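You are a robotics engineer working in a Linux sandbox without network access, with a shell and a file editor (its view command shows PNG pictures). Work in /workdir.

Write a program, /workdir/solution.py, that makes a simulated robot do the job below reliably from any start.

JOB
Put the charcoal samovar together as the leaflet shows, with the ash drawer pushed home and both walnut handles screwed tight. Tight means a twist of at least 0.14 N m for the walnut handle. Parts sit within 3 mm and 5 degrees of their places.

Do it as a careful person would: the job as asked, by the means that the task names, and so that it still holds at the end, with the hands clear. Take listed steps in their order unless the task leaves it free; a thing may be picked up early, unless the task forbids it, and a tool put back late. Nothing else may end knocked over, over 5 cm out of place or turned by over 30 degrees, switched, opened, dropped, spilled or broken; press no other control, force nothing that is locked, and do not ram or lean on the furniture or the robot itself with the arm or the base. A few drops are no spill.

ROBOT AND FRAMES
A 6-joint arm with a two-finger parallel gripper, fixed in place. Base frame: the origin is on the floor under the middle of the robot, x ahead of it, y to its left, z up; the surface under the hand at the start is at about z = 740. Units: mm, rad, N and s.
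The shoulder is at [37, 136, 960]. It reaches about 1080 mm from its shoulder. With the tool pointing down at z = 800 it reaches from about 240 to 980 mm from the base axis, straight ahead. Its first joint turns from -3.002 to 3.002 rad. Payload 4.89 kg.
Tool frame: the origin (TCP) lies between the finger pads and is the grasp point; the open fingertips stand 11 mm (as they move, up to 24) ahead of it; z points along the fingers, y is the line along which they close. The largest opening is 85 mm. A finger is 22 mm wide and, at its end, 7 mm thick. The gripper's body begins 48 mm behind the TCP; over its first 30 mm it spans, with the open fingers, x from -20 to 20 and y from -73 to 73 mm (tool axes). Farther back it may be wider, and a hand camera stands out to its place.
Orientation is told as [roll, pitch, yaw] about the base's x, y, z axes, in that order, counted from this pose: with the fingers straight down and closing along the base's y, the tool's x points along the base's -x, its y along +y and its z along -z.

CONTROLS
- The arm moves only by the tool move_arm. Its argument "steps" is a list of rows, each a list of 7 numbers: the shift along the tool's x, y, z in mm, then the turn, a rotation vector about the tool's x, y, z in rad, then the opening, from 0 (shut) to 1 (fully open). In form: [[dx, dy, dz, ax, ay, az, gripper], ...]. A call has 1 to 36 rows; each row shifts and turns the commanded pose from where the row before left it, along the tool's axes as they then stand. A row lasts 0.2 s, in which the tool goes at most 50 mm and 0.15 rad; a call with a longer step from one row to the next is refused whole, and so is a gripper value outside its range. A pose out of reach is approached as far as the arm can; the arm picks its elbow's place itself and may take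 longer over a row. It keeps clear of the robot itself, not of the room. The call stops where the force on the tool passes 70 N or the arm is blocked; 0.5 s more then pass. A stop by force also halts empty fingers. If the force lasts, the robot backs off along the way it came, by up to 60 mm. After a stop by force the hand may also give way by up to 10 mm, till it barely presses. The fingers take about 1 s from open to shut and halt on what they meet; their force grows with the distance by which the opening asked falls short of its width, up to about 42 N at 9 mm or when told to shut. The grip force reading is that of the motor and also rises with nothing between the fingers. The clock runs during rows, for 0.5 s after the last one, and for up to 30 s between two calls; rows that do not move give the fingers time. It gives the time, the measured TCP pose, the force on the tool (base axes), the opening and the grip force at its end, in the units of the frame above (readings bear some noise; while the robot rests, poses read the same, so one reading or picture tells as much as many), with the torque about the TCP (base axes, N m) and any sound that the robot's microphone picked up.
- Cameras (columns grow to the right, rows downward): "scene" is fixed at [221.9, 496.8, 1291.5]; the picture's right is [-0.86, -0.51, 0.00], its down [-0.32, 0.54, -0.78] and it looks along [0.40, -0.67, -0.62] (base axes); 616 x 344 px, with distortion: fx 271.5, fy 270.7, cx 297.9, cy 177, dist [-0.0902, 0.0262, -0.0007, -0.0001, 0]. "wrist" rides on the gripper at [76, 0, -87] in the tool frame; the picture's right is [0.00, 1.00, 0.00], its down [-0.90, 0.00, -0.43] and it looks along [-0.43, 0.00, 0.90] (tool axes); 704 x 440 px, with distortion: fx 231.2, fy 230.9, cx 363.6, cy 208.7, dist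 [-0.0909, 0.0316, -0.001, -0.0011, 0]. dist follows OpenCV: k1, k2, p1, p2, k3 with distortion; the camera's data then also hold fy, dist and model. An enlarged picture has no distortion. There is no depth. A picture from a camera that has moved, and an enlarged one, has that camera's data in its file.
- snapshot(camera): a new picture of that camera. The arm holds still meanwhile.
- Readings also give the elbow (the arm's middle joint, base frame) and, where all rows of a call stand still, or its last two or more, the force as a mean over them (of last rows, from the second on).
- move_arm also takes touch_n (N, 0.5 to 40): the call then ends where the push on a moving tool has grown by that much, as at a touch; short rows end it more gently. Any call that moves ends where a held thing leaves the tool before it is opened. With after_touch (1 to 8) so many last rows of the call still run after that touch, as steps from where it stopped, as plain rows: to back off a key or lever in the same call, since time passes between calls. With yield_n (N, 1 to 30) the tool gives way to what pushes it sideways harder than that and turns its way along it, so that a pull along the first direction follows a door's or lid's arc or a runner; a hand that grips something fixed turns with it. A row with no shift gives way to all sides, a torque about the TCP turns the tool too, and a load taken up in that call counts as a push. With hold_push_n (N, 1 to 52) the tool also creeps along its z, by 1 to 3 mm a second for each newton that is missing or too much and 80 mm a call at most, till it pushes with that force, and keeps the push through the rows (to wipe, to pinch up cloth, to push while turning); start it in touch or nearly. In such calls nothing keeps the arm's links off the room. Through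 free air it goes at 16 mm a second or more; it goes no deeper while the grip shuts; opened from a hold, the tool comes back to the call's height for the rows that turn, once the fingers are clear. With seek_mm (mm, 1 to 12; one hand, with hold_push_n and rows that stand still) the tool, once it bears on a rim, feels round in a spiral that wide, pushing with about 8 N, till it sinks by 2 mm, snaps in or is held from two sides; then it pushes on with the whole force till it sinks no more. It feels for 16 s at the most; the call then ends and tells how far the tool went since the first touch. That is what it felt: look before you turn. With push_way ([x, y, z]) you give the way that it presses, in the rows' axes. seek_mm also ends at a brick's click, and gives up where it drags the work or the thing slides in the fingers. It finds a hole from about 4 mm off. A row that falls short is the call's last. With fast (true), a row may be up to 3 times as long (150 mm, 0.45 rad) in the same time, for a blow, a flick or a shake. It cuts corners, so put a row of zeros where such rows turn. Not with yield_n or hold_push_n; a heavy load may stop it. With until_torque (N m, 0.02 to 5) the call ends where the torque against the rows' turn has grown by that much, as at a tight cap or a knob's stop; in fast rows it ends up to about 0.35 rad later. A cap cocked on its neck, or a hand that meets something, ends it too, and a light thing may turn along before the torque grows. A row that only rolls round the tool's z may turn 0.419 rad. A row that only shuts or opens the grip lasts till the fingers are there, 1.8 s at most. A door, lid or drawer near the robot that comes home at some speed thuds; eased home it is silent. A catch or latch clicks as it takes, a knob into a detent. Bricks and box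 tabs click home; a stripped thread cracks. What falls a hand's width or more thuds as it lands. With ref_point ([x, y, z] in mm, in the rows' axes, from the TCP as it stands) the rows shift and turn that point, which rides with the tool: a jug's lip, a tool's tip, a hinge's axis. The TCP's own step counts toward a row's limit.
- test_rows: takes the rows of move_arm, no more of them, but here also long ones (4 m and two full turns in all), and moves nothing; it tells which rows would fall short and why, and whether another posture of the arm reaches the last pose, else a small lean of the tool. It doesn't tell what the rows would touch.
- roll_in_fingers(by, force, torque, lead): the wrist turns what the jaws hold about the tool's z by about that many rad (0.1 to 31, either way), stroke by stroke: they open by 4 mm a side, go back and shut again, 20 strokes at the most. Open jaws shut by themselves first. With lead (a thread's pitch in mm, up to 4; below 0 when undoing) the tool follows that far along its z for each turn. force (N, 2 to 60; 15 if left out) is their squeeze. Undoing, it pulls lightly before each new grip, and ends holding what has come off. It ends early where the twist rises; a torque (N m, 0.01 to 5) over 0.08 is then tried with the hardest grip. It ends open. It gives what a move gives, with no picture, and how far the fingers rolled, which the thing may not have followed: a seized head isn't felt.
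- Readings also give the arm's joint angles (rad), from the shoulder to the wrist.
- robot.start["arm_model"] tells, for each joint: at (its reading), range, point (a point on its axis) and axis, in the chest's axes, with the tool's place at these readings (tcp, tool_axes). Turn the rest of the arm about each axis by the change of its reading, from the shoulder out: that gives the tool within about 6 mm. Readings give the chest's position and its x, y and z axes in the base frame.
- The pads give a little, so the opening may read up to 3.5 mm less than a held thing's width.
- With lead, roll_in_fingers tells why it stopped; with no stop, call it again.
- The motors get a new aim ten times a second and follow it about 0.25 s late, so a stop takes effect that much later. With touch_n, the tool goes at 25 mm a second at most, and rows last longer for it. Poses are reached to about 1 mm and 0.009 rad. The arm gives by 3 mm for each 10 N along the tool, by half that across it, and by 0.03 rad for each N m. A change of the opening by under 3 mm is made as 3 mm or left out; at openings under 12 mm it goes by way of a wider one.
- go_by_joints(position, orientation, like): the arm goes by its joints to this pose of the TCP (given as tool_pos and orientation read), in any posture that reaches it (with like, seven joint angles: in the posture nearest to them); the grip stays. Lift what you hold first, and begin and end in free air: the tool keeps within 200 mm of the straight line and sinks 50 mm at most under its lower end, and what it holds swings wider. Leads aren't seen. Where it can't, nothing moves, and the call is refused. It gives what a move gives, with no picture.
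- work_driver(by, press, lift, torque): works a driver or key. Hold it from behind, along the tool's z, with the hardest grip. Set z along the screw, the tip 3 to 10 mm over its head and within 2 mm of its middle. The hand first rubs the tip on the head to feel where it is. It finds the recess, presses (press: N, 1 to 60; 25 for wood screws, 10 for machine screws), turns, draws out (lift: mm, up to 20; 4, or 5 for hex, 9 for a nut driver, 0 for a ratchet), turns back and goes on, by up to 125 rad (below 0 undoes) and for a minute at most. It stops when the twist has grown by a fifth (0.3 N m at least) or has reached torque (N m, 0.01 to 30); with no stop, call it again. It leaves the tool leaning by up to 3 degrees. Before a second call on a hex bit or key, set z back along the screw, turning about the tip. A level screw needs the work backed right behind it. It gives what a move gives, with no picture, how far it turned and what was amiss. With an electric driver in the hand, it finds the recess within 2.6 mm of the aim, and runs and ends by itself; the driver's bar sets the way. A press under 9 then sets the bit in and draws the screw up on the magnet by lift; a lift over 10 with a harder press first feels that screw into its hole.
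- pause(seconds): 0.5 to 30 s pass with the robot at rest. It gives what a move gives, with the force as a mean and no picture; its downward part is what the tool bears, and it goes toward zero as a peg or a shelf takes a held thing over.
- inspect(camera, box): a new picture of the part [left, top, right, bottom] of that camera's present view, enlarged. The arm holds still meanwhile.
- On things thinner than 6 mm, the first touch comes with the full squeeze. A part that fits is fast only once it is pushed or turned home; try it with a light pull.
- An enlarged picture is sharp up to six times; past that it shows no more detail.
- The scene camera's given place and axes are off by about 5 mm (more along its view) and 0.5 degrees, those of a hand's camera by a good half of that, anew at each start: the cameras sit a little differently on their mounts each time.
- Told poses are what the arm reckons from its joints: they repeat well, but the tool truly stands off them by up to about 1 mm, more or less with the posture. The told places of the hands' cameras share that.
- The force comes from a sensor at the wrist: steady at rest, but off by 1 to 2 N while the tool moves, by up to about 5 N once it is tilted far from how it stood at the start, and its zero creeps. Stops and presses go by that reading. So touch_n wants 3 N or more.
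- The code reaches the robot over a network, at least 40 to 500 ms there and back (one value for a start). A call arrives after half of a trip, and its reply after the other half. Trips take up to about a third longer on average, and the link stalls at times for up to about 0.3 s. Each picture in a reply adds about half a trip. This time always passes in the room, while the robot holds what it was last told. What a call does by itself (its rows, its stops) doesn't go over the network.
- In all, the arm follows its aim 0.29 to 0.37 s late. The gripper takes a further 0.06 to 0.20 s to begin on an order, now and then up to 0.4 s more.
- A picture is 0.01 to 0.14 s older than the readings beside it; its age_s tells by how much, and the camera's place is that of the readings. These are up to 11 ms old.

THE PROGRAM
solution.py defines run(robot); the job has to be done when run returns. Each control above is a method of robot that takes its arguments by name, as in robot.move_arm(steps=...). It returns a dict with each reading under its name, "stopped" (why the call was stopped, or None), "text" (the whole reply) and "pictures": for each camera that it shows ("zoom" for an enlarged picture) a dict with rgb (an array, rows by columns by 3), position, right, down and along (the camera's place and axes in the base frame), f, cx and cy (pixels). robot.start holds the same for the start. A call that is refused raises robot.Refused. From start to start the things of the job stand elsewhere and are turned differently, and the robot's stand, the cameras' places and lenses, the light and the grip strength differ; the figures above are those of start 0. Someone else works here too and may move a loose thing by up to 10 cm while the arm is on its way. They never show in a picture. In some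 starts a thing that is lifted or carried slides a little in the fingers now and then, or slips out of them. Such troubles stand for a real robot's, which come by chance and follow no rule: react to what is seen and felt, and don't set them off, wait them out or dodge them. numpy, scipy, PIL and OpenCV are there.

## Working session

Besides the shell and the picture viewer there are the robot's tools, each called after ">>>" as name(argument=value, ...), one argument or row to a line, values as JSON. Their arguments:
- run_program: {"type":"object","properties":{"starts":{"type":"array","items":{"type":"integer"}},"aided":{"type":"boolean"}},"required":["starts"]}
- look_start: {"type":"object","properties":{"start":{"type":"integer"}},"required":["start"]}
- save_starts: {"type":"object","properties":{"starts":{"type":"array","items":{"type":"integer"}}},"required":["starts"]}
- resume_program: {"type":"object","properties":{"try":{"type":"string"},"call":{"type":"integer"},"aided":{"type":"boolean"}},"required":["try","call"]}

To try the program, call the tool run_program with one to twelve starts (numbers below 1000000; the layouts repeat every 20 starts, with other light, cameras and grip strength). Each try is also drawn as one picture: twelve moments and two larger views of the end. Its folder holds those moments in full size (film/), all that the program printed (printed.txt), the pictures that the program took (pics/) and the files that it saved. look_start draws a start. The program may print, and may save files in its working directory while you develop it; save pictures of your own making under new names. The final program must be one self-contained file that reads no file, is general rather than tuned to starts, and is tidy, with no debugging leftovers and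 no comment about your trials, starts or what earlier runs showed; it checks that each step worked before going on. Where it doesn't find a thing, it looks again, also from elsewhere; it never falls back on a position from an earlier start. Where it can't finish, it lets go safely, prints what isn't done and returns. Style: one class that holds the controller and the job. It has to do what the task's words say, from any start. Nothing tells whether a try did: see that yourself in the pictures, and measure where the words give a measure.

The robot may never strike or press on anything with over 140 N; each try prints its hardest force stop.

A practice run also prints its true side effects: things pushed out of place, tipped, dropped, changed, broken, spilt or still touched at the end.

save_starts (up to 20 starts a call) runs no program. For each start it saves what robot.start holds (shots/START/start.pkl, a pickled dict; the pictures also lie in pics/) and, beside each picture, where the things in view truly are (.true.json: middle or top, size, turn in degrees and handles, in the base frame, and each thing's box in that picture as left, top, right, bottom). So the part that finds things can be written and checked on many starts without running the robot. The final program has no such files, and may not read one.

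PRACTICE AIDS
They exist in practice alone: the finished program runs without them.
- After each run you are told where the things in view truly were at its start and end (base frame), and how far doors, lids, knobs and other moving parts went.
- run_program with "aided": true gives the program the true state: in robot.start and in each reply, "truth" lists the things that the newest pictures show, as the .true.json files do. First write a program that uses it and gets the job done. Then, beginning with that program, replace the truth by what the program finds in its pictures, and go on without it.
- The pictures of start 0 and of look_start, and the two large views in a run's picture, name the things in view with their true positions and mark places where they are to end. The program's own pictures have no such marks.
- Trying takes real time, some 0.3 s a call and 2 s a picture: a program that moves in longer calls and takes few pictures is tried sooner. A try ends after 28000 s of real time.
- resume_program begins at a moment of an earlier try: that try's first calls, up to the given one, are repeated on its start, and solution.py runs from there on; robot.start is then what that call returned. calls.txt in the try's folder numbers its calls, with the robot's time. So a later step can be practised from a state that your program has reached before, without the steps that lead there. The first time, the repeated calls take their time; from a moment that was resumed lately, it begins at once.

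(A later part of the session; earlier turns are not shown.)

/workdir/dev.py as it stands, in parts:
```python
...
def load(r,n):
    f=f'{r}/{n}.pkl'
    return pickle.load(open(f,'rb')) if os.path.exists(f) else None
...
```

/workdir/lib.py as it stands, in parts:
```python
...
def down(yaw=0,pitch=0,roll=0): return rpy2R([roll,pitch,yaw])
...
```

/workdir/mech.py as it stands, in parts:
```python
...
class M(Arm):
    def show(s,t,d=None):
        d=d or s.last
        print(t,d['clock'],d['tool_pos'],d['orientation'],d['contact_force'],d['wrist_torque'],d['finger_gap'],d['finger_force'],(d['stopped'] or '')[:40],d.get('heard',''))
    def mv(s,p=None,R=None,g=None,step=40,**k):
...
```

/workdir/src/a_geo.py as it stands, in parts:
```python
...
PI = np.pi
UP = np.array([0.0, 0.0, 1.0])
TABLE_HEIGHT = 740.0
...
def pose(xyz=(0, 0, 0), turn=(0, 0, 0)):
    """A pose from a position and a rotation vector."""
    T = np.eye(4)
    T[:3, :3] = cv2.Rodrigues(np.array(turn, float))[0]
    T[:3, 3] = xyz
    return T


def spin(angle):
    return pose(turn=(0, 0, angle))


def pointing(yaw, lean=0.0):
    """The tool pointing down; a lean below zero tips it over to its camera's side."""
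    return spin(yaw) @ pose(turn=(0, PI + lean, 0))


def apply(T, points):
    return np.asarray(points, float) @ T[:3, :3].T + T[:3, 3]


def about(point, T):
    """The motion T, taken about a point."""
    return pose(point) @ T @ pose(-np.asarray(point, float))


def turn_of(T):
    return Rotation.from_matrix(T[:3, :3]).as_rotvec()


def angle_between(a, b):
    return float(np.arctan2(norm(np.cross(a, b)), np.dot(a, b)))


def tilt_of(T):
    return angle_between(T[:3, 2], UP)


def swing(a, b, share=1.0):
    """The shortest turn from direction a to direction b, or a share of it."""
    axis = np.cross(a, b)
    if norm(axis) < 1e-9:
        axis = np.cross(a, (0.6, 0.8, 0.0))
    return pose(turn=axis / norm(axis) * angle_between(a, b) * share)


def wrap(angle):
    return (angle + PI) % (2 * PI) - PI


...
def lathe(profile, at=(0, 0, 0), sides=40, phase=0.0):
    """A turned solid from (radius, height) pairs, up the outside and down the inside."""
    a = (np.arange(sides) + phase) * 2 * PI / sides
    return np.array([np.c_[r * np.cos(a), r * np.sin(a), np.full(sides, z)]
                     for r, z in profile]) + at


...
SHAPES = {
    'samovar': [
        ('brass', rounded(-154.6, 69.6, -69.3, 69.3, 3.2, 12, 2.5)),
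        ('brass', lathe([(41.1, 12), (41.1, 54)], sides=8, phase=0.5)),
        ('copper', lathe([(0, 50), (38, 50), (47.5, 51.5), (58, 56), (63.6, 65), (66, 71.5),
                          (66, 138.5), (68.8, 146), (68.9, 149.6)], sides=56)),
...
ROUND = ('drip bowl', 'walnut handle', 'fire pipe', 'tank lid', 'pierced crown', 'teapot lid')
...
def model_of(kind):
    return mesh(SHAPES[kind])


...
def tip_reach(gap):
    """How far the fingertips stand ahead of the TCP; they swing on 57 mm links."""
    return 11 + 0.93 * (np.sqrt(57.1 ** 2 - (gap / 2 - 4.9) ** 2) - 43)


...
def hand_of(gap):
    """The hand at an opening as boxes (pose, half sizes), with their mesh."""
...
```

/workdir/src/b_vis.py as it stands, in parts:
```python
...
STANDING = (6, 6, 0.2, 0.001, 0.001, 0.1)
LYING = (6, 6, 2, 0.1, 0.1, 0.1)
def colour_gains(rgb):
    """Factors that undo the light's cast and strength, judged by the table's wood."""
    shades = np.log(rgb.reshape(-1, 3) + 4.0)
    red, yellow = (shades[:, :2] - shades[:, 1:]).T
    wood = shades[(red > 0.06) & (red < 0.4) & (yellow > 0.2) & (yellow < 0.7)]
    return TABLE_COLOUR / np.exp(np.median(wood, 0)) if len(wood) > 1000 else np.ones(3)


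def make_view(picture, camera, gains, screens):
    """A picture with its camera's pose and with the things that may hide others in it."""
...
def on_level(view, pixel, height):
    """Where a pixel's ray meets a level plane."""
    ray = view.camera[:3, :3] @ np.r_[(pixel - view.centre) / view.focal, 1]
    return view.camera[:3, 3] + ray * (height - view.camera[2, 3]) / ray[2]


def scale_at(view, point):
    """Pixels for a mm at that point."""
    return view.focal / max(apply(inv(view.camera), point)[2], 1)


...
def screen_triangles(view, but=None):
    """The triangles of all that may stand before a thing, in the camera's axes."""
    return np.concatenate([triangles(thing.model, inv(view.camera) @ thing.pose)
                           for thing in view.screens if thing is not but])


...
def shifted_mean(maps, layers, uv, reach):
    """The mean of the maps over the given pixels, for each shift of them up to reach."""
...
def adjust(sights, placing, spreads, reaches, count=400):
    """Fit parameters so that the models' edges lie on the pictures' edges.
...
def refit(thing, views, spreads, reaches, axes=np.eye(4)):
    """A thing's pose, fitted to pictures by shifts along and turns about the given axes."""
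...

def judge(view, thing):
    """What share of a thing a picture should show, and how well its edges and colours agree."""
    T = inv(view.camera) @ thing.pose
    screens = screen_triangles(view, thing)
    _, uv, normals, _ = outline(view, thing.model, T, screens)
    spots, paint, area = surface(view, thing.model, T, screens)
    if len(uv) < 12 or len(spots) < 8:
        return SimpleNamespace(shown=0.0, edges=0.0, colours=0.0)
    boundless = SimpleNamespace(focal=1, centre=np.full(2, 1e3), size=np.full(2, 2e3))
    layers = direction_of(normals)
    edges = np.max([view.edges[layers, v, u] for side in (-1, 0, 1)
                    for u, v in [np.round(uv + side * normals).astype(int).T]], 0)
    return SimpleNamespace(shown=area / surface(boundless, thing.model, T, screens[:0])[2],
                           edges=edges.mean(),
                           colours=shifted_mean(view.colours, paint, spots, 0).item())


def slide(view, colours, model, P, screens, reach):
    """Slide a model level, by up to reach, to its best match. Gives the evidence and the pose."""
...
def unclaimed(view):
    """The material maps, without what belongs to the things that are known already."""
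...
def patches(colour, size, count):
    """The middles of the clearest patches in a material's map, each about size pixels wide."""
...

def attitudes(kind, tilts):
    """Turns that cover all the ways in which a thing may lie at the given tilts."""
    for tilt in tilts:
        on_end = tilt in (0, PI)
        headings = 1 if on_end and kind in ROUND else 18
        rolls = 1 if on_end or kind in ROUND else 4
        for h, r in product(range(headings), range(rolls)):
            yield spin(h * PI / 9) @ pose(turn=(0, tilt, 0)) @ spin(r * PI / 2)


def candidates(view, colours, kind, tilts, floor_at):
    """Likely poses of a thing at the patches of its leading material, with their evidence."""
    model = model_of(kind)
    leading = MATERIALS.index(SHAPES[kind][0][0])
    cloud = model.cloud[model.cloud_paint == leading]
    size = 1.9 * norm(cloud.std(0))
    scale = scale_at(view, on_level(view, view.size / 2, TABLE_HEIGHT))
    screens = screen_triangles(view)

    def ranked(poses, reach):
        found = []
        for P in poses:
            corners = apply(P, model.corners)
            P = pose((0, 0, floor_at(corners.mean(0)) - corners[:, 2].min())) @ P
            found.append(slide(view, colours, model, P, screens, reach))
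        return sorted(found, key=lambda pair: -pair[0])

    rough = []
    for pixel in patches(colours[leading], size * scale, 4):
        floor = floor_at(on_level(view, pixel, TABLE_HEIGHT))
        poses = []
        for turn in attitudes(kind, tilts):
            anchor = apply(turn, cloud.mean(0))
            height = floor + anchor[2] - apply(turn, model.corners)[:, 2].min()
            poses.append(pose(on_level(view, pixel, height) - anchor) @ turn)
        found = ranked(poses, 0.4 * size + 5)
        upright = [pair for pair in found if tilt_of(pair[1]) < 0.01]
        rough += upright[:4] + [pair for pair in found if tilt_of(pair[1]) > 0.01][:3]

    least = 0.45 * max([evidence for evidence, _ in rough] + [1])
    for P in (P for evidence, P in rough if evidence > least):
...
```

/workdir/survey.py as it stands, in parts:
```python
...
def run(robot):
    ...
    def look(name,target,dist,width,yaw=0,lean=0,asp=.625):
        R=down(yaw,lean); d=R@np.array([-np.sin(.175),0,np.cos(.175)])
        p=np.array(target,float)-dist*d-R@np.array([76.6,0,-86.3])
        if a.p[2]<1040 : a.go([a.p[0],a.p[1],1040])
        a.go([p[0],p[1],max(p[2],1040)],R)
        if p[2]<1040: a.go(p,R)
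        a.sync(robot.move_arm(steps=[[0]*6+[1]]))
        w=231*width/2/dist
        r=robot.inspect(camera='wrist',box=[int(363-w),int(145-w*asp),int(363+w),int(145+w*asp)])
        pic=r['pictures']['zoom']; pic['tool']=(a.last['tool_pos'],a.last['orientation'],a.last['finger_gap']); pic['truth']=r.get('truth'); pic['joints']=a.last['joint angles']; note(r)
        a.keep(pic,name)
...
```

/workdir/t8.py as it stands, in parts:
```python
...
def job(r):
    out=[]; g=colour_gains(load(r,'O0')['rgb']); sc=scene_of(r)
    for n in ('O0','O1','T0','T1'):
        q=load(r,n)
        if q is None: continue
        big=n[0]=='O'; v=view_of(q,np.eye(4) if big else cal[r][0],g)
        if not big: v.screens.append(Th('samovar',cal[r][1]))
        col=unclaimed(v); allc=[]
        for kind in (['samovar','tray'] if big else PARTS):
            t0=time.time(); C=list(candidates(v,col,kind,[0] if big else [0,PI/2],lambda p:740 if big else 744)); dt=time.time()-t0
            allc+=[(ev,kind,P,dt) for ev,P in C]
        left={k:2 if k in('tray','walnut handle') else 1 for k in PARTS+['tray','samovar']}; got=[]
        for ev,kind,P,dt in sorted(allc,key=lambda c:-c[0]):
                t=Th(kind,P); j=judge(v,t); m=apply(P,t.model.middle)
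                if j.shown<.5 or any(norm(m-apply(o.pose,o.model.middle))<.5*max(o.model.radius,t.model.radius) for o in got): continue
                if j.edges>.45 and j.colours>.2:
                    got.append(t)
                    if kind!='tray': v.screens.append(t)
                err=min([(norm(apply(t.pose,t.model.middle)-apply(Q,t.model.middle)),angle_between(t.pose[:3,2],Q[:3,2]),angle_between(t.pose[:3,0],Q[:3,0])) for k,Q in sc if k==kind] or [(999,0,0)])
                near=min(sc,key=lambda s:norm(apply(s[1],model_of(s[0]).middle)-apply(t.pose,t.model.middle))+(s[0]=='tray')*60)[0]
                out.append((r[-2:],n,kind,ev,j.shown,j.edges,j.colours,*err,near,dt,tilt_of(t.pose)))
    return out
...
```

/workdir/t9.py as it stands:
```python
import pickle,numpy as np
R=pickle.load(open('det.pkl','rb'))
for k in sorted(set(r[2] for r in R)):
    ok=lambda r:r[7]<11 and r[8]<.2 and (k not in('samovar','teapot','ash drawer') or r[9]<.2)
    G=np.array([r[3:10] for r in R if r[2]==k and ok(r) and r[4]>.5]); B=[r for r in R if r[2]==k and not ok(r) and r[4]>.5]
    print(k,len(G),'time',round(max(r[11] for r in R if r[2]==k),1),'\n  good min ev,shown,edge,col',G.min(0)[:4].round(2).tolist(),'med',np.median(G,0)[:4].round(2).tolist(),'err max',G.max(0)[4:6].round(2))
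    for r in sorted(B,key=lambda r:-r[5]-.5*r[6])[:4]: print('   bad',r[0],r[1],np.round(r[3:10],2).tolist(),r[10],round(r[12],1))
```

View /workdir/m.png

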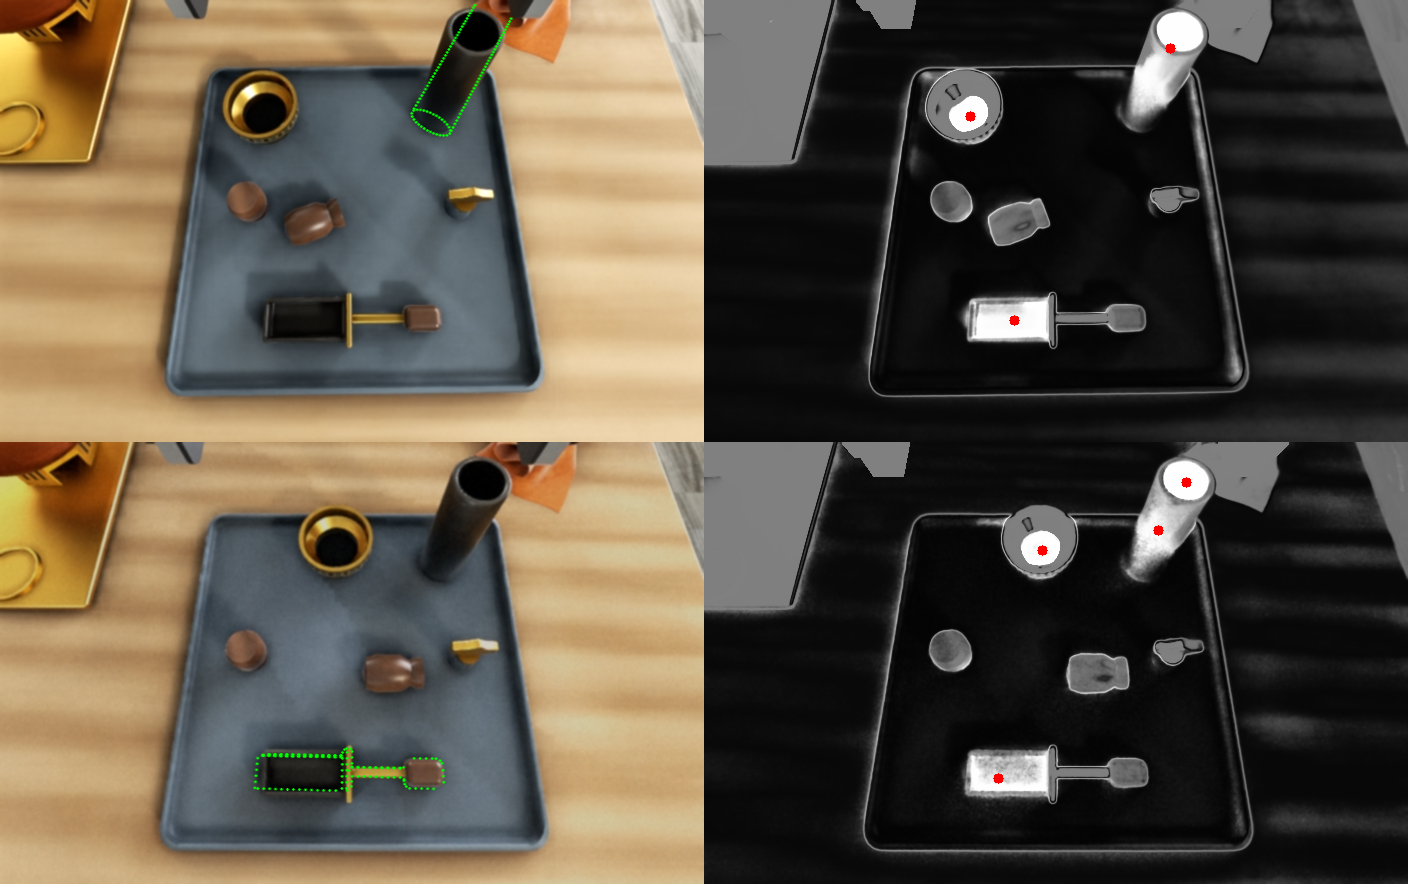

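```bash
cd /workdir; python - <<'EOF'
s=open('src/b_vis.py').read()
a=s.index("def attitudes(")
s=s[:a]+'''def attitudes(kind, tilts):
    """Turns that cover all the ways in which a thing may lie at the given tilts."""
    for tilt in tilts:
        on_end = tilt in (0, PI)
        headings = 1 if on_end and kind in ROUND else 36 if model_of(kind).radius > 50 else 18
        rolls = 1 if on_end or kind in ROUND else 4
        for h, r in product(range(headings), range(rolls)):
            yield spin(2 * PI * h / headings) @ pose(turn=(0, tilt, 0)) @ spin(r * PI / 2)


def candidates(view, colours, kind, tilts, floor_at):
    """Likely poses of a thing at the patches of its leading material, with their evidence."""
    model = model_of(kind)
    leading = MATERIALS.index(SHAPES[kind][0][0])
    cloud = model.cloud[model.cloud_paint == leading]
    size = 1.9 * norm(cloud.std(0))
    scale = scale_at(view, on_level(view, view.size / 2, TABLE_HEIGHT))
    screens = screen_triangles(view)

    def ranked(poses, reach):
        found = []
        for P in poses:
            corners = apply(P, model.corners)
            P = pose((0, 0, floor_at(corners.mean(0)) - corners[:, 2].min())) @ P
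            found.append(slide(view, colours, model, P, screens, reach))
        return sorted(found, key=lambda pair: -pair[0])

    def placed(turn, pixel):
        anchor = apply(turn, cloud.mean(0))
        height = TABLE_HEIGHT + anchor[2] - apply(turn, model.corners)[:, 2].min()
        return pose(on_level(view, pixel, height) - anchor) @ turn

    rough = [pair for pixel in patches(colours[leading], size * scale, 4) for pair in
             ranked([placed(turn, pixel) for turn in attitudes(kind, tilts)], 0.4 * size + 5)[:4]]
    least = 0.4 * max([evidence for evidence, _ in rough] + [1])
    for P in (P for evidence, P in rough if evidence > least):
        level = tilt_of(P) < 0.01
        for step, reach in ((0.14, 0.3 * size), (0.07, 0.2 * size), (0.03, 5)):
            turns = [pose(turn=way * axis) for axis in ([UP] if level else P[:3, :3].T)
                     for way in (step, -step)]
            P = ranked([P] + [about(apply(P, model.middle), T) @ P for T in turns], reach)[0][1]
        thing = SimpleNamespace(model=model, pose=P)
        P = refit(thing, [view], STANDING if level else LYING, (4, 2, 1.2))
        yield slide(view, colours, model, P, screens, 0)[0] * (1.05 if level else 1), P
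'''
s=s.replace('''def judge(view, thing):
    """What share''','''def judge(view, thing, colours=None):
    """What share''').replace("colours=shifted_mean(view.colours, paint, spots, 0).item())","colours=shifted_mean(colours, paint, spots, 0).item())")
s=s.replace("def judge(view, thing, colours=None):","def judge(view, thing, colours):")
open('src/b_vis.py','w').write(s)
s=open('t8.py').read()
s=s.replace("C=list(candidates(v,col,kind,[0] if big else [0,PI/2],lambda p:740 if big else 744))","C=[c for tl in ([[0]] if big else [[0],[PI/2]]) for c in candidates(v,col,kind,tl,lambda p:740 if big else 744)]")
s=s.replace("j=judge(v,t);","j=judge(v,t,col);").replace("if kind!='tray': v.screens.append(t)","if kind!='tray': v.screens.append(t); col=unclaimed(v)")
open('t8.py','w').write(s)
EOF
time python t8.py; python t9.py | cut -c1-150
```

```text
ash drawer 14 time 5.0 
  good min ev,shown,edge,col [3600.22, 1.0, 0.67, 0.53] med [4167.38, 1.0, 0.77, 0.69] err max [1.99 0.  ]
   bad 34 T1 [1827.01, 0.97, 0.78, 0.0, 52.91, 1.55, 1.4] ash drawer 1.6
   bad 36 T1 [1791.6, 0.76, 0.52, 0.5, 255.02, 1.58, 1.21] fire pipe 1.6
   bad 25 T1 [1655.71, 1.0, 0.75, 0.0, 54.03, 1.55, 1.44] ash drawer 1.5
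   bad 29 T1 [1568.6, 0.97, 0.76, -0.03, 52.87, 1.56, 1.4] ash drawer 1.6
drip bowl 16 time 1.0 
  good min ev,shown,edge,col [5481.02, 1.0, 0.81, 0.83] med [5868.02, 1.0, 0.87, 0.9] err max [1.95 0.  ]
   bad 34 T1 [1225.81, 1.0, 0.62, -0.06, 631.77, 1.59, 1.58] ash drawer 1.6
   bad 25 T1 [1099.51, 0.99, 0.61, -0.08, 623.83, 1.59, 1.6] ash drawer 1.6
   bad 22 T1 [1013.02, 0.94, 0.52, -0.07, 633.94, 1.57, 1.57] ash drawer 1.6
   bad 22 T0 [1999.31, 0.99, 0.45, -0.01, 16.81, 1.83, 1.54] drip bowl 1.8
fire pipe 13 time 1.1 
  good min ev,shown,edge,col [1705.97, 1.0, 0.59, 0.39] med [2864.11, 1.0, 0.8, 0.54] err max [3.16 0.  ]
   bad 29 T0 [1210.21, 0.97, 0.71, 0.11, 688.84, 0.0, 0.17] tank lid 0.0
   bad 22 T0 [825.16, 0.97, 0.7, 0.1, 691.91, 0.0, 0.21] tank lid 0.0
   bad 33 T0 [1141.76, 0.97, 0.69, 0.11, 695.06, 0.0, 0.25] tank lid 0.0
   bad 27 T0 [922.32, 0.97, 0.69, 0.11, 682.82, 0.0, 0.04] tank lid 0.0
pierced crown 14 time 0.8 
  good min ev,shown,edge,col [4866.46, 1.0, 0.8, 0.67] med [5250.15, 1.0, 0.86, 0.78] err max [1.99 0.  ]
   bad 20 T1 [1856.81, 0.93, 0.51, -0.0, 18.95, 1.86, 1.84] pierced crown 1.9
   bad 28 T1 [1723.24, 0.87, 0.5, -0.04, 19.11, 1.84, 1.82] pierced crown 1.8
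   bad 22 T1 [1771.83, 0.86, 0.48, -0.03, 19.38, 1.84, 1.82] pierced crown 1.8
   bad 33 T1 [1665.78, 0.85, 0.49, -0.09, 18.92, 1.85, 1.82] pierced crown 1.8
samovar 25 time 1.7 
  good min ev,shown,edge,col [17336.24, 0.55, 0.67, 0.42] med [30256.53, 0.94, 0.76, 0.69] err max [8.96 0.  ]
   bad 32 O0 [10687.57, 0.52, 0.28, 0.61, 550.12, 0.0, 0.07] tank lid 0.0
   bad 20 O0 [10271.99, 0.55, 0.23, 0.66, 512.1, 0.0, 0.27] tank lid 0.0
   bad 34 O0 [9204.36, 0.53, 0.23, 0.57, 574.36, 0.0, 1.04] tank lid 0.0
   bad 20 O0 [10192.82, 0.59, 0.22, 0.58, 526.28, 0.0, 0.21] tank lid 0.0
tank lid 16 time 0.9 
  good min ev,shown,edge,col [11210.91, 1.0, 0.78, 0.56] med [14533.77, 1.0, 0.83, 0.79] err max [1.6 0. ]
   bad 31 T1 [1277.58, 0.58, 0.29, 0.64, 779.66, 1.56, 1.47] fire pipe 1.6
   bad 29 T1 [1279.66, 0.53, 0.25, 0.55, 770.61, 1.57, 1.43] fire pipe 1.6
   bad 30 T1 [1012.07, 0.55, 0.29, 0.47, 780.86, 1.57, 1.48] fire pipe 1.6
   bad 31 T1 [1293.13, 0.54, 0.26, 0.51, 794.32, 1.57, 1.47] fire pipe 1.6
tap key 14 time 3.3 
  good min ev,shown,edge,col [852.43, 1.0, 0.64, 0.66] med [909.72, 1.0, 0.66, 0.76] err max [1.52 0.  ]
   bad 33 T0 [546.86, 0.66, 0.5, 0.82, 840.7, 1.71, 1.68] tank lid 1.7
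   bad 33 T0 [506.24, 0.7, 0.38, 0.75, 872.6, 0.0, 0.9] tank lid 0.0
   bad 33 T0 [376.34, 0.69, 0.37, 0.58, 871.22, 0.0, 1.23] tank lid 0.0
   bad 20 T1 [436.28, 0.98, 0.54, 0.0, 95.66, 1.6, 0.07] ash drawer 1.6
teapot 16 time 3.1 
  good min ev,shown,edge,col [7069.93, 1.0, 0.73, 0.75] med [7364.35, 1.0, 0.76, 0.82] err max [1.62 0.  ]
teapot lid 16 time 2.6 
  good min ev,shown,edge,col [2524.28, 1.0, 0.79, 0.72] med [2668.76, 1.0, 0.82, 0.78] err max [1.75 0.  ]
   bad 20 T0 [1052.93, 0.98, 0.58, -0.01, 17.23, 1.28, 1.79] teapot lid 1.3
   bad 21 T0 [895.25, 0.98, 0.52, -0.02, 16.44, 1.3, 1.77] teapot lid 1.3
   bad 25 T0 [1148.88, 0.99, 0.5, -0.04, 13.71, 1.82, 1.82] teapot lid 1.8
   bad 28 T0 [1108.82, 0.99, 0.37, -0.01, 14.32, 1.6, 1.63] teapot lid 1.6
tray 32 time 1.0 
  good min ev,shown,edge,col [20828.45, 0.81, 0.58, 0.37] med [36158.5, 1.0, 0.75, 0.53] err max [10.56  0.  ]
   bad 37 O1 [41598.59, 1.0, 0.65, 0.64, 15.04, 0.0, 3.13] walnut handle 0.0
   bad 36 O0 [34886.3, 1.0, 0.67, 0.5, 11.86, 0.0, 1.57] tray 0.0
   bad 20 O1 [26824.07, 0.59, 0.51, 0.75, 119.07, 0.0, 3.12] ash drawer 0.0
   bad 25 O1 [27747.68, 0.63, 0.51, 0.75, 113.68, 0.0, 3.14] ash drawer 0.0
walnut handle 28 time 1.3 
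  good min ev,shown,edge,col [690.85, 1.0, 0.55, 0.29] med [909.31, 1.0, 0.65, 0.51] err max [2.43 0.13]
   bad 25 T0 [254.05, 0.98, 0.56, 0.0, 539.95, 1.46, 1.72] tank lid 1.5
   bad 34 T0 [95.58, 0.97, 0.54, 0.0, 515.83, 1.54, 1.61] tank lid 1.5
   bad 20 T0 [228.19, 0.71, 0.48, 0.12, 831.4, 1.54, 1.47] tank lid 1.5
   bad 29 T0 [148.56, 0.57, 0.51, 0.06, 827.01, 1.63, 1.57] tank lid 1.6
real	3m56.536s
user	7m46.963s
sys	0m1.024s
```

```bash
cd /workdir; sed -i 's/attitudes(kind, tilts)\], 0.4 \* size + 5)/attitudes(kind, tilts)], 0.7 * size - 5)/' src/b_vis.py
cat > src/c_job.py <<'EOF'


# ---------------------------------------------------------------------------------------------
# The leaflet, and the ways to hold each part
# ---------------------------------------------------------------------------------------------

def leaflet_step(kind, seat, way_in, leans=(-0.35, 0, 0.35), sits_on=None):
    """seat is the part's pose in the samovar's axes; way_in are its offsets from the seat on
    the way there; leans are the hand's least, best and greatest lean against the part."""
    return SimpleNamespace(kind=kind, seat=seat, way_in=np.array(way_in, float), leans=leans,
                           sits_on=sits_on, part=None)


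LEAFLET = [
    ('ash drawer', spin(PI / 4) @ pose((-41.2, 0, 13)), [(-106, 0, 0), (-68, 0, 0)],
     (-0.65, -0.47, -0.3)),
    ('drip bowl', pose((-126, 0, 12)), [(-50, 0, 12), (0, 0, 10)], (-0.8, -0.63, -0.45)),
    ('tap key', pose((-96, 0, 75.5)), [(0, 0, 31)], (-0.87, -0.16, 0.35)),
    ('walnut handle', pose((0, -108, 118)), [(0, 0, 19)], (-0.01, 0, 0.01)),
    ('walnut handle', pose((0, 108, 118)), [(0, 0, 19)], (-0.01, 0, 0.01)),
    ('fire pipe', pose((0, 0, 62)), [(0, 0, 38)]),
    ('tank lid', pose((0, 0, 144)), [(0, 0, 63)], (-0.2, 0, 0.2), 'fire pipe'),
    ('pierced crown', pose((0, 0, 186)), [(0, 0, 21)], (-0.35, 0, 0.35), 'fire pipe'),
    ('teapot', pose((0, 0, 205)), [(0, 0, 25)], (-0.35, 0, 0.35), 'pierced crown'),
    ('teapot lid', pose((0, 0, 267.5)), [(0, 0, 15)], (-0.35, 0, 0.35), 'teapot'),
]

# Where the pads may meet a part (they close along that pose's y), its width there, and how far
# behind the fingertips. A part is put on the samovar by the first of its sites.
SITES = {
    'ash drawer': [(pose((-49, 0, 11)), 16, 6), (pose((22, 0, 12)), 26, 6),
                   (pose((22, 0, 9.5), (PI / 2, 0, 0)), 19, 8)],
    'drip bowl': [(pose((0, 0, 20)), 56, 6)],
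    'tap key': [(pose((0, 0, 40)), 32, 9)],
    'walnut handle': [(pose((0, 0, 30)), 27, 9)],
    'fire pipe': [(pose((0, 0, 122)), 36, 10), (pose((0, 0, 75)), 36, 10)],
    'tank lid': [(pose((0, 0, 34)), 52, 9)],
    'pierced crown': [(pose((0, 0, 27)), 60, 8)],
    'teapot': [(pose((0, 0, 62)), 52, 6)],
    'teapot lid': [(pose((0, 0, 24)), 16, 6)],
}

OPEN = 85                    # the widest opening
STEEPEST = 0.87              # the tool's greatest tilt
BACK = pose((0, 0, -50))     # from a grip to where the hand waits before it
STUD_TOUCH = 6               # how high above its seat a handle meets the thread
TIGHT = 0.2                  # N m, with a margin over what the job asks for a handle


def new_thing(kind, at=None, state='missing'):
    """state is 'missing' (its pose, if any, is only a hint), 'loose', 'held' or 'seated'."""
    return SimpleNamespace(kind=kind, model=model_of(kind), pose=at, state=state, views=[])


def middle_of(thing):
    return apply(thing.pose, thing.model.middle)


def spins_of(kind):
    """The turns about a part's own axis at which it can be gripped."""
    count = 24 if kind in ROUND or kind == 'teapot' else 2
    return wrap(np.arange(count) * 2 * PI / count)


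def alike_poses(kind, P):
    """All poses in which a part looks and serves as it does at P."""
    return [P @ spin(a) for a in spins_of(kind)] if kind in ROUND or kind == 'tap key' else [P]


def nearest_alike(kind, goal, P):
    """Of the poses that are as good as goal, the one that takes the least turn from P."""
    if kind in ROUND:
        nearest = swing(P[:3, 2], goal[:3, 2]) @ P
        nearest[:3, 3] = goal[:3, 3]
        return nearest
    return min(alike_poses(kind, goal), key=lambda Q: norm(turn_of(Q @ inv(P))))


def tidied(kind, P):
    """The same lie of a round thing, told so that its y is level and the pipe's z points up."""
    if kind == 'fire pipe' and P[2, 2] < 0:
        P = P @ about(model_of(kind).middle, pose(turn=(0, PI, 0)))
    if kind not in ROUND:
        return P
    heading = np.arctan2(P[1, 2], P[0, 2]) if tilt_of(P) > 0.01 else 0
    return pose(P[:3, 3], (0, 0, heading)) @ pose(turn=(0, tilt_of(P), 0))


def grips_for(part, sites, leans):
    """The grips on a part that the hand can take from above, the more natural ones first."""
    least, best, greatest = leans
    grips = []
    for (site, width, depth), turn, lean in product(sites, spins_of(part.kind),
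                                                    np.arange(-20, 20) * PI / 20):
        hold = site @ pointing(turn, lean)
        tilt = PI - tilt_of(part.pose @ hold)
        if not least <= lean <= greatest or tilt > STEEPEST:
            continue
        base = (0.3 * abs(course_of(part.pose @ hold)[3]) + 1.5 * abs(lean - best)
                + 4 * abs((part.pose @ hold)[2, 1]))
        asides = (0, -4, 4, -7.5, 7.5) if tilt > 0.3 and greatest > 0.1 else (0,)
        for aside, deep, play in product(asides, (depth, 3.5), (22, 13)):
            grips.append(SimpleNamespace(
                tool=hold @ pose((aside, 0, deep - tip_reach(width))), point=site[:3, 3],
                width=width, opening=min(width + play, OPEN),
                cost=base + 0.1 * abs(aside) + 0.15 * (depth - deep) + 0.01 * (22 - play)))
    return sorted(grips, key=lambda grip: grip.cost)


def course_of(T):
    """A tool pose as position, yaw and the two components of its tilt."""
    tilt = swing(-UP, T[:3, 2])
    level = inv(tilt) @ T
    return np.r_[T[:3, 3], np.arctan2(-level[0, 1], level[1, 1]), turn_of(tilt)[:2]]


def hand_clearance(gap, T, points):
    """How far the hand at T stays from the nearest of the points; below zero where they meet."""
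    hand = hand_of(int(round(gap)))
    into = hand.into_boxes @ inv(T)
    outside = np.abs(points @ into[:, :3, :3].transpose(0, 2, 1) + into[:, None, :3, 3])
    outside -= hand.halves[:, None]
    return np.min(norm(outside.clip(0), axis=2) + outside.max(2).clip(max=0), initial=99)
EOF
cat > src/d_arm.py <<'EOF'


class SamovarBuilder:
    """Drives the arm and does the job. A step that goes wrong raises RuntimeError."""

    def __init__(self, robot):
        self.robot = robot
        self.reading = robot.start
        self.aim = self.tool                  # the commanded pose
        self.opening = OPEN                   # the commanded opening
        self.links = {key: np.array(value) for key, value in robot.start['arm_model'].items()}
        self.chest = frame_of(robot.start['chest position'], robot.start['chest axes'])
        self.lens = robot.start['pictures']['wrist']
        self.mount = inv(self.tool) @ camera_of(self.lens)
        self.mount_error = np.eye(4)
        self.gains = None
        self.table = TABLE_HEIGHT
        self.steps = [leaflet_step(*line) for line in LEAFLET]
        self.samovar = new_thing('samovar')
        self.trays = [new_thing('tray'), new_thing('tray')]
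        self.holder = new_thing('key holder')
        self.parts = [new_thing(step.kind) for step in self.steps]
        self.held = None                      # the part in the fingers
        self.grip = None                      # how it was gripped
        self.in_hand = None                   # its pose in the tool's axes

    # ----- moving ----------------------------------------------------------------------------

    @property
    def tool(self):
        turn = Rotation.from_euler('xyz', self.reading['orientation']).as_rotvec()
        return pose(self.reading['tool_pos'], turn) @ pointing(0)

    def take_reply(self, reply, aim=None):
        """Note a call's readings; aim is where its rows led if they all ran as given."""
        self.reading = reply
        on_course = aim is not None and not reply['stopped']
        arrived = on_course and norm(aim[:3, 3] - reply['tool_pos']) < 4
        self.aim = aim if arrived else self.tool
        if self.held:
            self.held.pose = self.tool @ self.in_hand
            if reply['finger_gap'] < self.grip.width - 6 or 'left the' in str(reply['stopped']):
                raise RuntimeError(f'the {self.held.kind} slipped')

    def move(self, goals, pace=20.0, touch=None):
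        """Go straight from pose to pose, pace mm a row; a pose given twice makes a rest.

        With touch (N) the move ends where the tool meets something, and tells if it did."""
        way = [self.aim]
        for goal in goals:
            start = way[-1]
            shift, turn = goal[:3, 3] - start[:3, 3], turn_of(inv(start) @ goal)
            count = int(max(norm(shift) / pace, norm(turn) / 0.14)) + 1
            way += [pose(shift * k / count) @ start @ pose(turn=turn * k / count)
                    for k in range(1, count + 1)]
        options = {'touch_n': touch} if touch else {}
        for first in range(0, len(way) - 1, 36):
            leg = way[first:first + 37]
            rows = [np.r_[T[:3, 3], turn_of(T), self.opening / OPEN].tolist()
                    for T in inv(leg[:-1]) @ leg[1:]]
            self.take_reply(self.robot.move_arm(steps=rows, **options), leg[-1])
            if self.reading['stopped'] and touch:
                return True
            if self.reading['stopped']:
                raise RuntimeError(f"the arm stopped: {self.reading['stopped']}")
        return False

    def feel_way(self, goals):
        """A slow move through a narrow place, which must not meet anything."""
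        if self.move(goals, pace=5, touch=8):
            raise RuntimeError('something is in the way')

    def set_opening(self, gap):
        self.opening = min(gap, OPEN)
        self.move([self.aim] * 2)

    def arm_at(self, joints):
        """The tool's pose, and the points and axes of the joints, at these joint angles."""
        T, points, axes = self.chest, [], []
        for point, axis, angle in zip(self.links['point'], self.links['axis'],
                                      joints - self.links['at']):
            points.append(apply(T, point))
            axes.append(T[:3, :3] @ axis)
            T = T @ about(point, pose(turn=axis * angle))
        tool = T @ frame_of(self.links['tcp'], self.links['tool_axes'])
        return tool, np.array(points), np.array(axes)

    def joints_for(self, T):
        """The joint angles that put the tool at T, or None where that is out of easy reach."""
        joints = self.links['at'].copy()
        here, there = self.links['tcp'], apply(inv(self.chest), T[:3, 3])
        joints[0] += np.arctan2(there[1], there[0]) - np.arctan2(here[1], here[0])
        joints[6] = wrap(joints[0] - course_of(T)[3])
        for _ in range(14):
            now, points, axes = self.arm_at(joints)
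            miss = np.r_[T[:3, 3] - now[:3, 3], 300 * turn_of(T @ inv(now))]
            if norm(miss) < 2:
                low, high = np.delete(self.links['range'], 2, 0).T
                turning = np.delete(joints, 2)
                return joints if np.all((turning > low + 0.18) & (turning < high - 0.18)) else None
            slopes = np.r_[np.cross(axes, now[:3, 3] - points).T, 300 * axes.T]
            change = np.linalg.lstsq(slopes, miss, rcond=None)[0]
            joints += change / max(1, 2.5 * np.abs(change).max())
        return None

    def wrist_points(self, joints):
        """Points round the underside of the arm's wrist."""
        tool, points, _ = self.arm_at(joints)
        chain = np.array([points[3] * 0.3 + points[4] * 0.7, points[4], points[5],
                          apply(tool, (0, 0, -240))])
        middles = np.concatenate([chain, (chain[1:] + chain[:-1]) / 2])
        ball = lathe([(0, -62), (44, -44), (62, 0)], sides=8).reshape(-1, 3)
        return (middles[:, None] + ball).reshape(-1, 3)

    def travel(self, goal):
        """Bring the tool to a pose: up, over all that stands between, and gently down."""
        joints = self.joints_for(goal)
        if joints is None:
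            raise RuntimeError('a place is out of reach')
        ends = np.array([course_of(self.aim), course_of(goal)])
        for end, angles in zip(ends, (self.reading['joint angles'], joints)):
            end[3] += 2 * PI * round((angles[0] - angles[6] - end[3]) / (2 * PI))
        change = ends[1] - ends[0]
        pace = 26 if self.held else 44
        count = int(max(norm(change[:2]) / (0.7 * pace), norm(change[3:]) / 0.13)) + 2
        way = [pose(c[:3], (*c[4:], 0)) @ pointing(c[3]) for c in np.linspace(*ends, count)]

        # The empty hand keeps above the tallest part, wherever that may have been put.
        top_at = self.height_map(self.table + (0 if self.held else 140), self.held)
        hand = hand_of(self.grip.width if self.held else int(self.opening)).whole
        moving = [hand.corners, hand.cloud[::16]]
        if self.held:
            moving.append(apply(self.in_hand, self.held.model.cloud[::3]))
        heights = []
        for T in way:
            points = apply(T, np.concatenate(moving))
            joints = self.joints_for(T)
            if joints is not None:
                points = np.r_[points, self.wrist_points(joints)]
            heights.append(T[2, 3] + max(np.max(top_at(points) + 20 - points[:, 2]), 0))
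        heights = np.array(heights)
        apart = np.abs(np.arange(count) - np.arange(count)[:, None])
        heights = np.max(heights - 0.7 * pace * (apart - 1).clip(0), 1)
        heights = np.minimum(np.maximum.accumulate(heights),
                             np.maximum.accumulate(heights[::-1])[::-1])
        way = [pose((0, 0, height - T[2, 3])) @ T for T, height in zip(way, heights)]
        self.move(way[:1] * 2 + way + way[-1:], pace)
        if norm(self.tool[:2, 3] - goal[:2, 3]) > 5:
            raise RuntimeError('the arm fell short')
        if heights[-1] > goal[2, 3] + 0.5:
            self.feel_way([goal, goal])

    # ----- what stands on the table ------------------------------------------------------------

    def solids(self):
        """All things that have been seen; a missing one counts where it last was."""
        return [thing for thing in (self.samovar, self.holder, *self.trays, *self.parts)
                if thing.pose is not None]

    def floor_at(self, points):
        """The height of the table, tray or base plate under the points."""
        points = np.asarray(points)
        floor = np.full(points.shape[:-1], self.table)
        for thing in (*self.trays, self.samovar):
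            if thing.pose is not None:
                plate = SHAPES[thing.kind][0][1]
                local = apply(inv(thing.pose), points)[..., :2]
                over = (local > plate.min((0, 1))[:2]) & (local < plate.max((0, 1))[:2])
                floor = np.where(over.all(-1), self.table + plate[-1, 0, 2], floor)
        return floor

    def obstacles(self, but):
        """Points on all things but one, without the floors of the trays."""
        points = np.concatenate([apply(thing.pose, thing.model.cloud) for thing in self.solids()
                                 if thing is not but] + [np.zeros((0, 3))])
        return points[points[:, 2] > self.table + 5]

    def height_map(self, least, but):
        """A function that tells the height of the tallest thing within 20 mm of given points."""
        def cells(points):
            return tuple(((points[:, :2] + 1500) / 5).astype(int).clip(0, 599).T)

        points = self.obstacles(but)
        tops = np.full((600, 600), least, np.float32)
        np.maximum.at(tops, cells(points), np.float32(points[:, 2]))
        tops = cv2.dilate(tops, cv2.getStructuringElement(cv2.MORPH_ELLIPSE, (9, 9)))
        return lambda points: tops[cells(points)]
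EOF
cat > src/e_see.py <<'EOF'

    # ----- looking -----------------------------------------------------------------------------

    def picture(self, points):
        """An enlarged picture from the hand's camera that takes in the given points."""
        lens = self.lens
        rays = apply(inv(self.tool @ self.mount), points)
        rays = (rays / rays[:, 2:].clip(1)).clip((-1.7, -1.1, 1), (1.7, 1.1, 1))
        matrix = np.array([[lens['f'], 0, lens['cx']], [0, lens['f'], lens['cy']], [0, 0, 1]])
        uv = cv2.projectPoints(rays, np.zeros(3), np.zeros(3), matrix,
                               np.array(lens.get('dist', np.zeros(5)), float))[0][:, 0]
        size = np.array(lens['rgb'].shape[1::-1])
        low, high = uv.min(0).clip(0, size), uv.max(0).clip(0, size)
        half = size / 2 * np.max((high - low + 8) / size).clip(0.2, 1)
        middle = np.clip((low + high) / 2, half, size - half)
        box = np.r_[middle - half, middle + half].round().astype(int).tolist()
        picture = self.robot.inspect(camera='wrist', box=box)['pictures']['zoom']
        if self.gains is None:
            self.gains = colour_gains(picture['rgb'])
        hand = SimpleNamespace(model=hand_of(int(round(self.reading['finger_gap']))).in_view,
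                               pose=self.tool)
        screens = [hand] + [thing for thing in self.solids()
                            if thing.state != 'missing' and thing.kind != 'tray']
        return make_view(picture, camera_of(picture) @ self.mount_error, self.gains, screens)

    def look_at(self, point, distance, radius, yaw=0.0, lean=0.0):
        """A picture of the surroundings of a point, taken clear of the fingers."""
        ray = np.array([-0.17, 0, 0.985])
        poses = [pose(point) @ pointing(turn, lean - more) @ pose(-far * ray - self.mount[:3, 3])
                 for turn in (yaw, 0) for more in (0, 0.25, 0.5) for far in (distance,)]
        top_at = self.height_map(self.table + 140, self.held)
        for T in poses:
            points = apply(T, hand_of(OPEN).whole.corners)
            if self.held:
                points = np.r_[points, apply(T @ self.in_hand, self.held.model.corners)]
            lack = max(np.max(top_at(points) + 21 - points[:, 2]), 0)
            back = -T[:3, :3] @ ray
            T = pose(back * lack / back[2]) @ T
            if self.joints_for(T) is not None:
                if not self.held:
                    self.opening = OPEN
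                self.travel(T)
                ring = lathe([(radius, 0)], sides=12)[0]
                return self.picture(point + ring @ T[:3, :3].T)
        raise RuntimeError('a place cannot be looked at')

    def search(self, view, things, tilt_sets):
        """Look in a picture for those of the things that are missing."""
        missing = [thing for thing in things if thing.state == 'missing']
        if not missing:
            return
        colours = unclaimed(view)
        found = [(evidence, kind, P) for kind in sorted({thing.kind for thing in missing})
                 for tilts in tilt_sets
                 for evidence, P in candidates(view, colours, kind, tilts, self.floor_at)]
        for _, kind, P in sorted(found, key=lambda entry: -entry[0]):
            trial = new_thing(kind, P)
            apart = {id(thing): 999 if thing.pose is None else
                     norm(middle_of(thing) - middle_of(trial)) for thing in things}
            alike = sorted((thing for thing in things if thing.kind == kind),
                           key=lambda thing: apart[id(thing)])
            taken = any(thing.state != 'missing' and apart[id(thing)] < thing.model.radius
                        for thing in alike)
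            thing = next((thing for thing in alike if thing.state == 'missing'), None)
            if taken or thing is None:
                continue
            fit = judge(view, trial, colours)
            if fit.shown > 0.7 and fit.edges > 0.5 and fit.colours > 0.2:
                thing.pose, thing.state, thing.views = tidied(kind, P), 'loose', [view]
                if kind != 'tray':
                    view.screens.append(thing)
                    colours = unclaimed(view)

    def stands(self, thing):
        return (tilt_of(thing.pose) < 0.1
                and abs(thing.pose[2, 3] - self.floor_at(thing.pose[:3, 3])) < 4)

    def measure(self, part, views):
        """Refine a loose part's pose; one that stands is put level on its floor."""
        if not self.stands(part):
            part.pose = refit(part, views, LYING, (4, 2, 1.2, 1))
        if self.stands(part):
            part.pose = part.pose @ swing(UP, part.pose[2, :3])
            part.pose[2, 3] = self.floor_at(part.pose[:3, 3])
            part.pose = refit(part, views[-1:], STANDING, (4, 2, 1.2, 1))

    def review(self, view, tilt_sets=((0,), (PI / 2,))):
        """Bring the places of the loose parts up to date with a picture."""
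        for part in self.parts:
            if part.state != 'loose' or judge(view, part, view.colours).shown < 0.7:
                continue
            before = part.pose
            self.measure(part, part.views[-1:] + [view])
            part.views = part.views[-1:] + [view]
            fit = judge(view, part, view.colours)
            if fit.edges < 0.45 or fit.colours < 0.1:
                part.pose, part.state = before, 'missing'
                view.screens = [thing for thing in view.screens if thing is not part]
        self.search(view, self.parts, tilt_sets)

    def spots_round(self, centre):
        """Places on the table to look at, the nearest to a point first."""
        spots = [np.array([x, y, self.table]) for x in (400, 590, 780)
                 for y in (-520, -260, 0, 260, 520)]
        return sorted(spots, key=lambda spot: norm(spot - centre))

    def find(self, kind):
        """A loose part of that kind, just seen; one that stands is taken before one that lies."""
        def choices(state):
            return [part for part in self.parts if part.kind == kind and part.state == state]

        def in_sight(point, distance, radius, yaw=0.0, lean=0.0, tilt_sets=((0,), (PI / 2,))):
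            try:
                view = self.look_at(point, distance, radius, yaw, lean)
            except RuntimeError as trouble:
                print(f'Looking for the {kind}: {trouble}.')
                return None
            self.review(view, tilt_sets)
            seen = [part for part in choices('loose') if part.views and part.views[-1] is view]
            return min(seen, key=lambda part: tilt_of(part.pose), default=None)

        anyhow = ((0,), (PI / 2,), (0.45, 0.95), (2.1, 2.6), (PI,))
        known = sorted(choices('loose'), key=lambda part: tilt_of(part.pose)) + choices('missing')
        hint = next((part for part in known if part.pose is not None), self.samovar)
        place = middle_of(hint)
        usual = ((0,), (PI / 2,)) if hint.state == 'loose' else anyhow
        looks = [(place, 270, 105, 0, 0, usual), (place, 330, 170, 0, 0, anyhow),
                 (place, 280, 120, 1.2, -0.35, anyhow), (place, 280, 120, -1.2, -0.35, anyhow)]
        looks += [(spot, 350, 170, 0, 0, anyhow) for spot in self.spots_round(place)]
        for look in looks:
            part = in_sight(*look)
            if part is not None and norm(middle_of(part)[:2] - look[0][:2]) > 60:
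                part = in_sight(middle_of(part), 270, 105)
            if part is not None:
                return part
        raise LookupError(f'the {kind} is nowhere to be seen')

    def shift_samovar(self, P):
        """Take a new pose for the samovar; what sits on it goes along."""
        for part in self.parts:
            if part.state == 'seated':
                part.pose = P @ inv(self.samovar.pose) @ part.pose
        self.samovar.pose = P

    def find_samovar(self, centre, others=()):
        """Look over the table from high up till the samovar, and the other things, are seen."""
        before, self.samovar.state = self.samovar.pose, 'missing'
        things = [self.samovar, *others]
        for dx, dy in ((0, 0), (-70, -300), (-70, 300), (130, 0), (130, -300), (130, 300),
                       (-170, 0)):
            try:
                view = self.look_at(np.r_[centre[:2] + (dx, dy), self.table], 500, 280)
            except RuntimeError as trouble:
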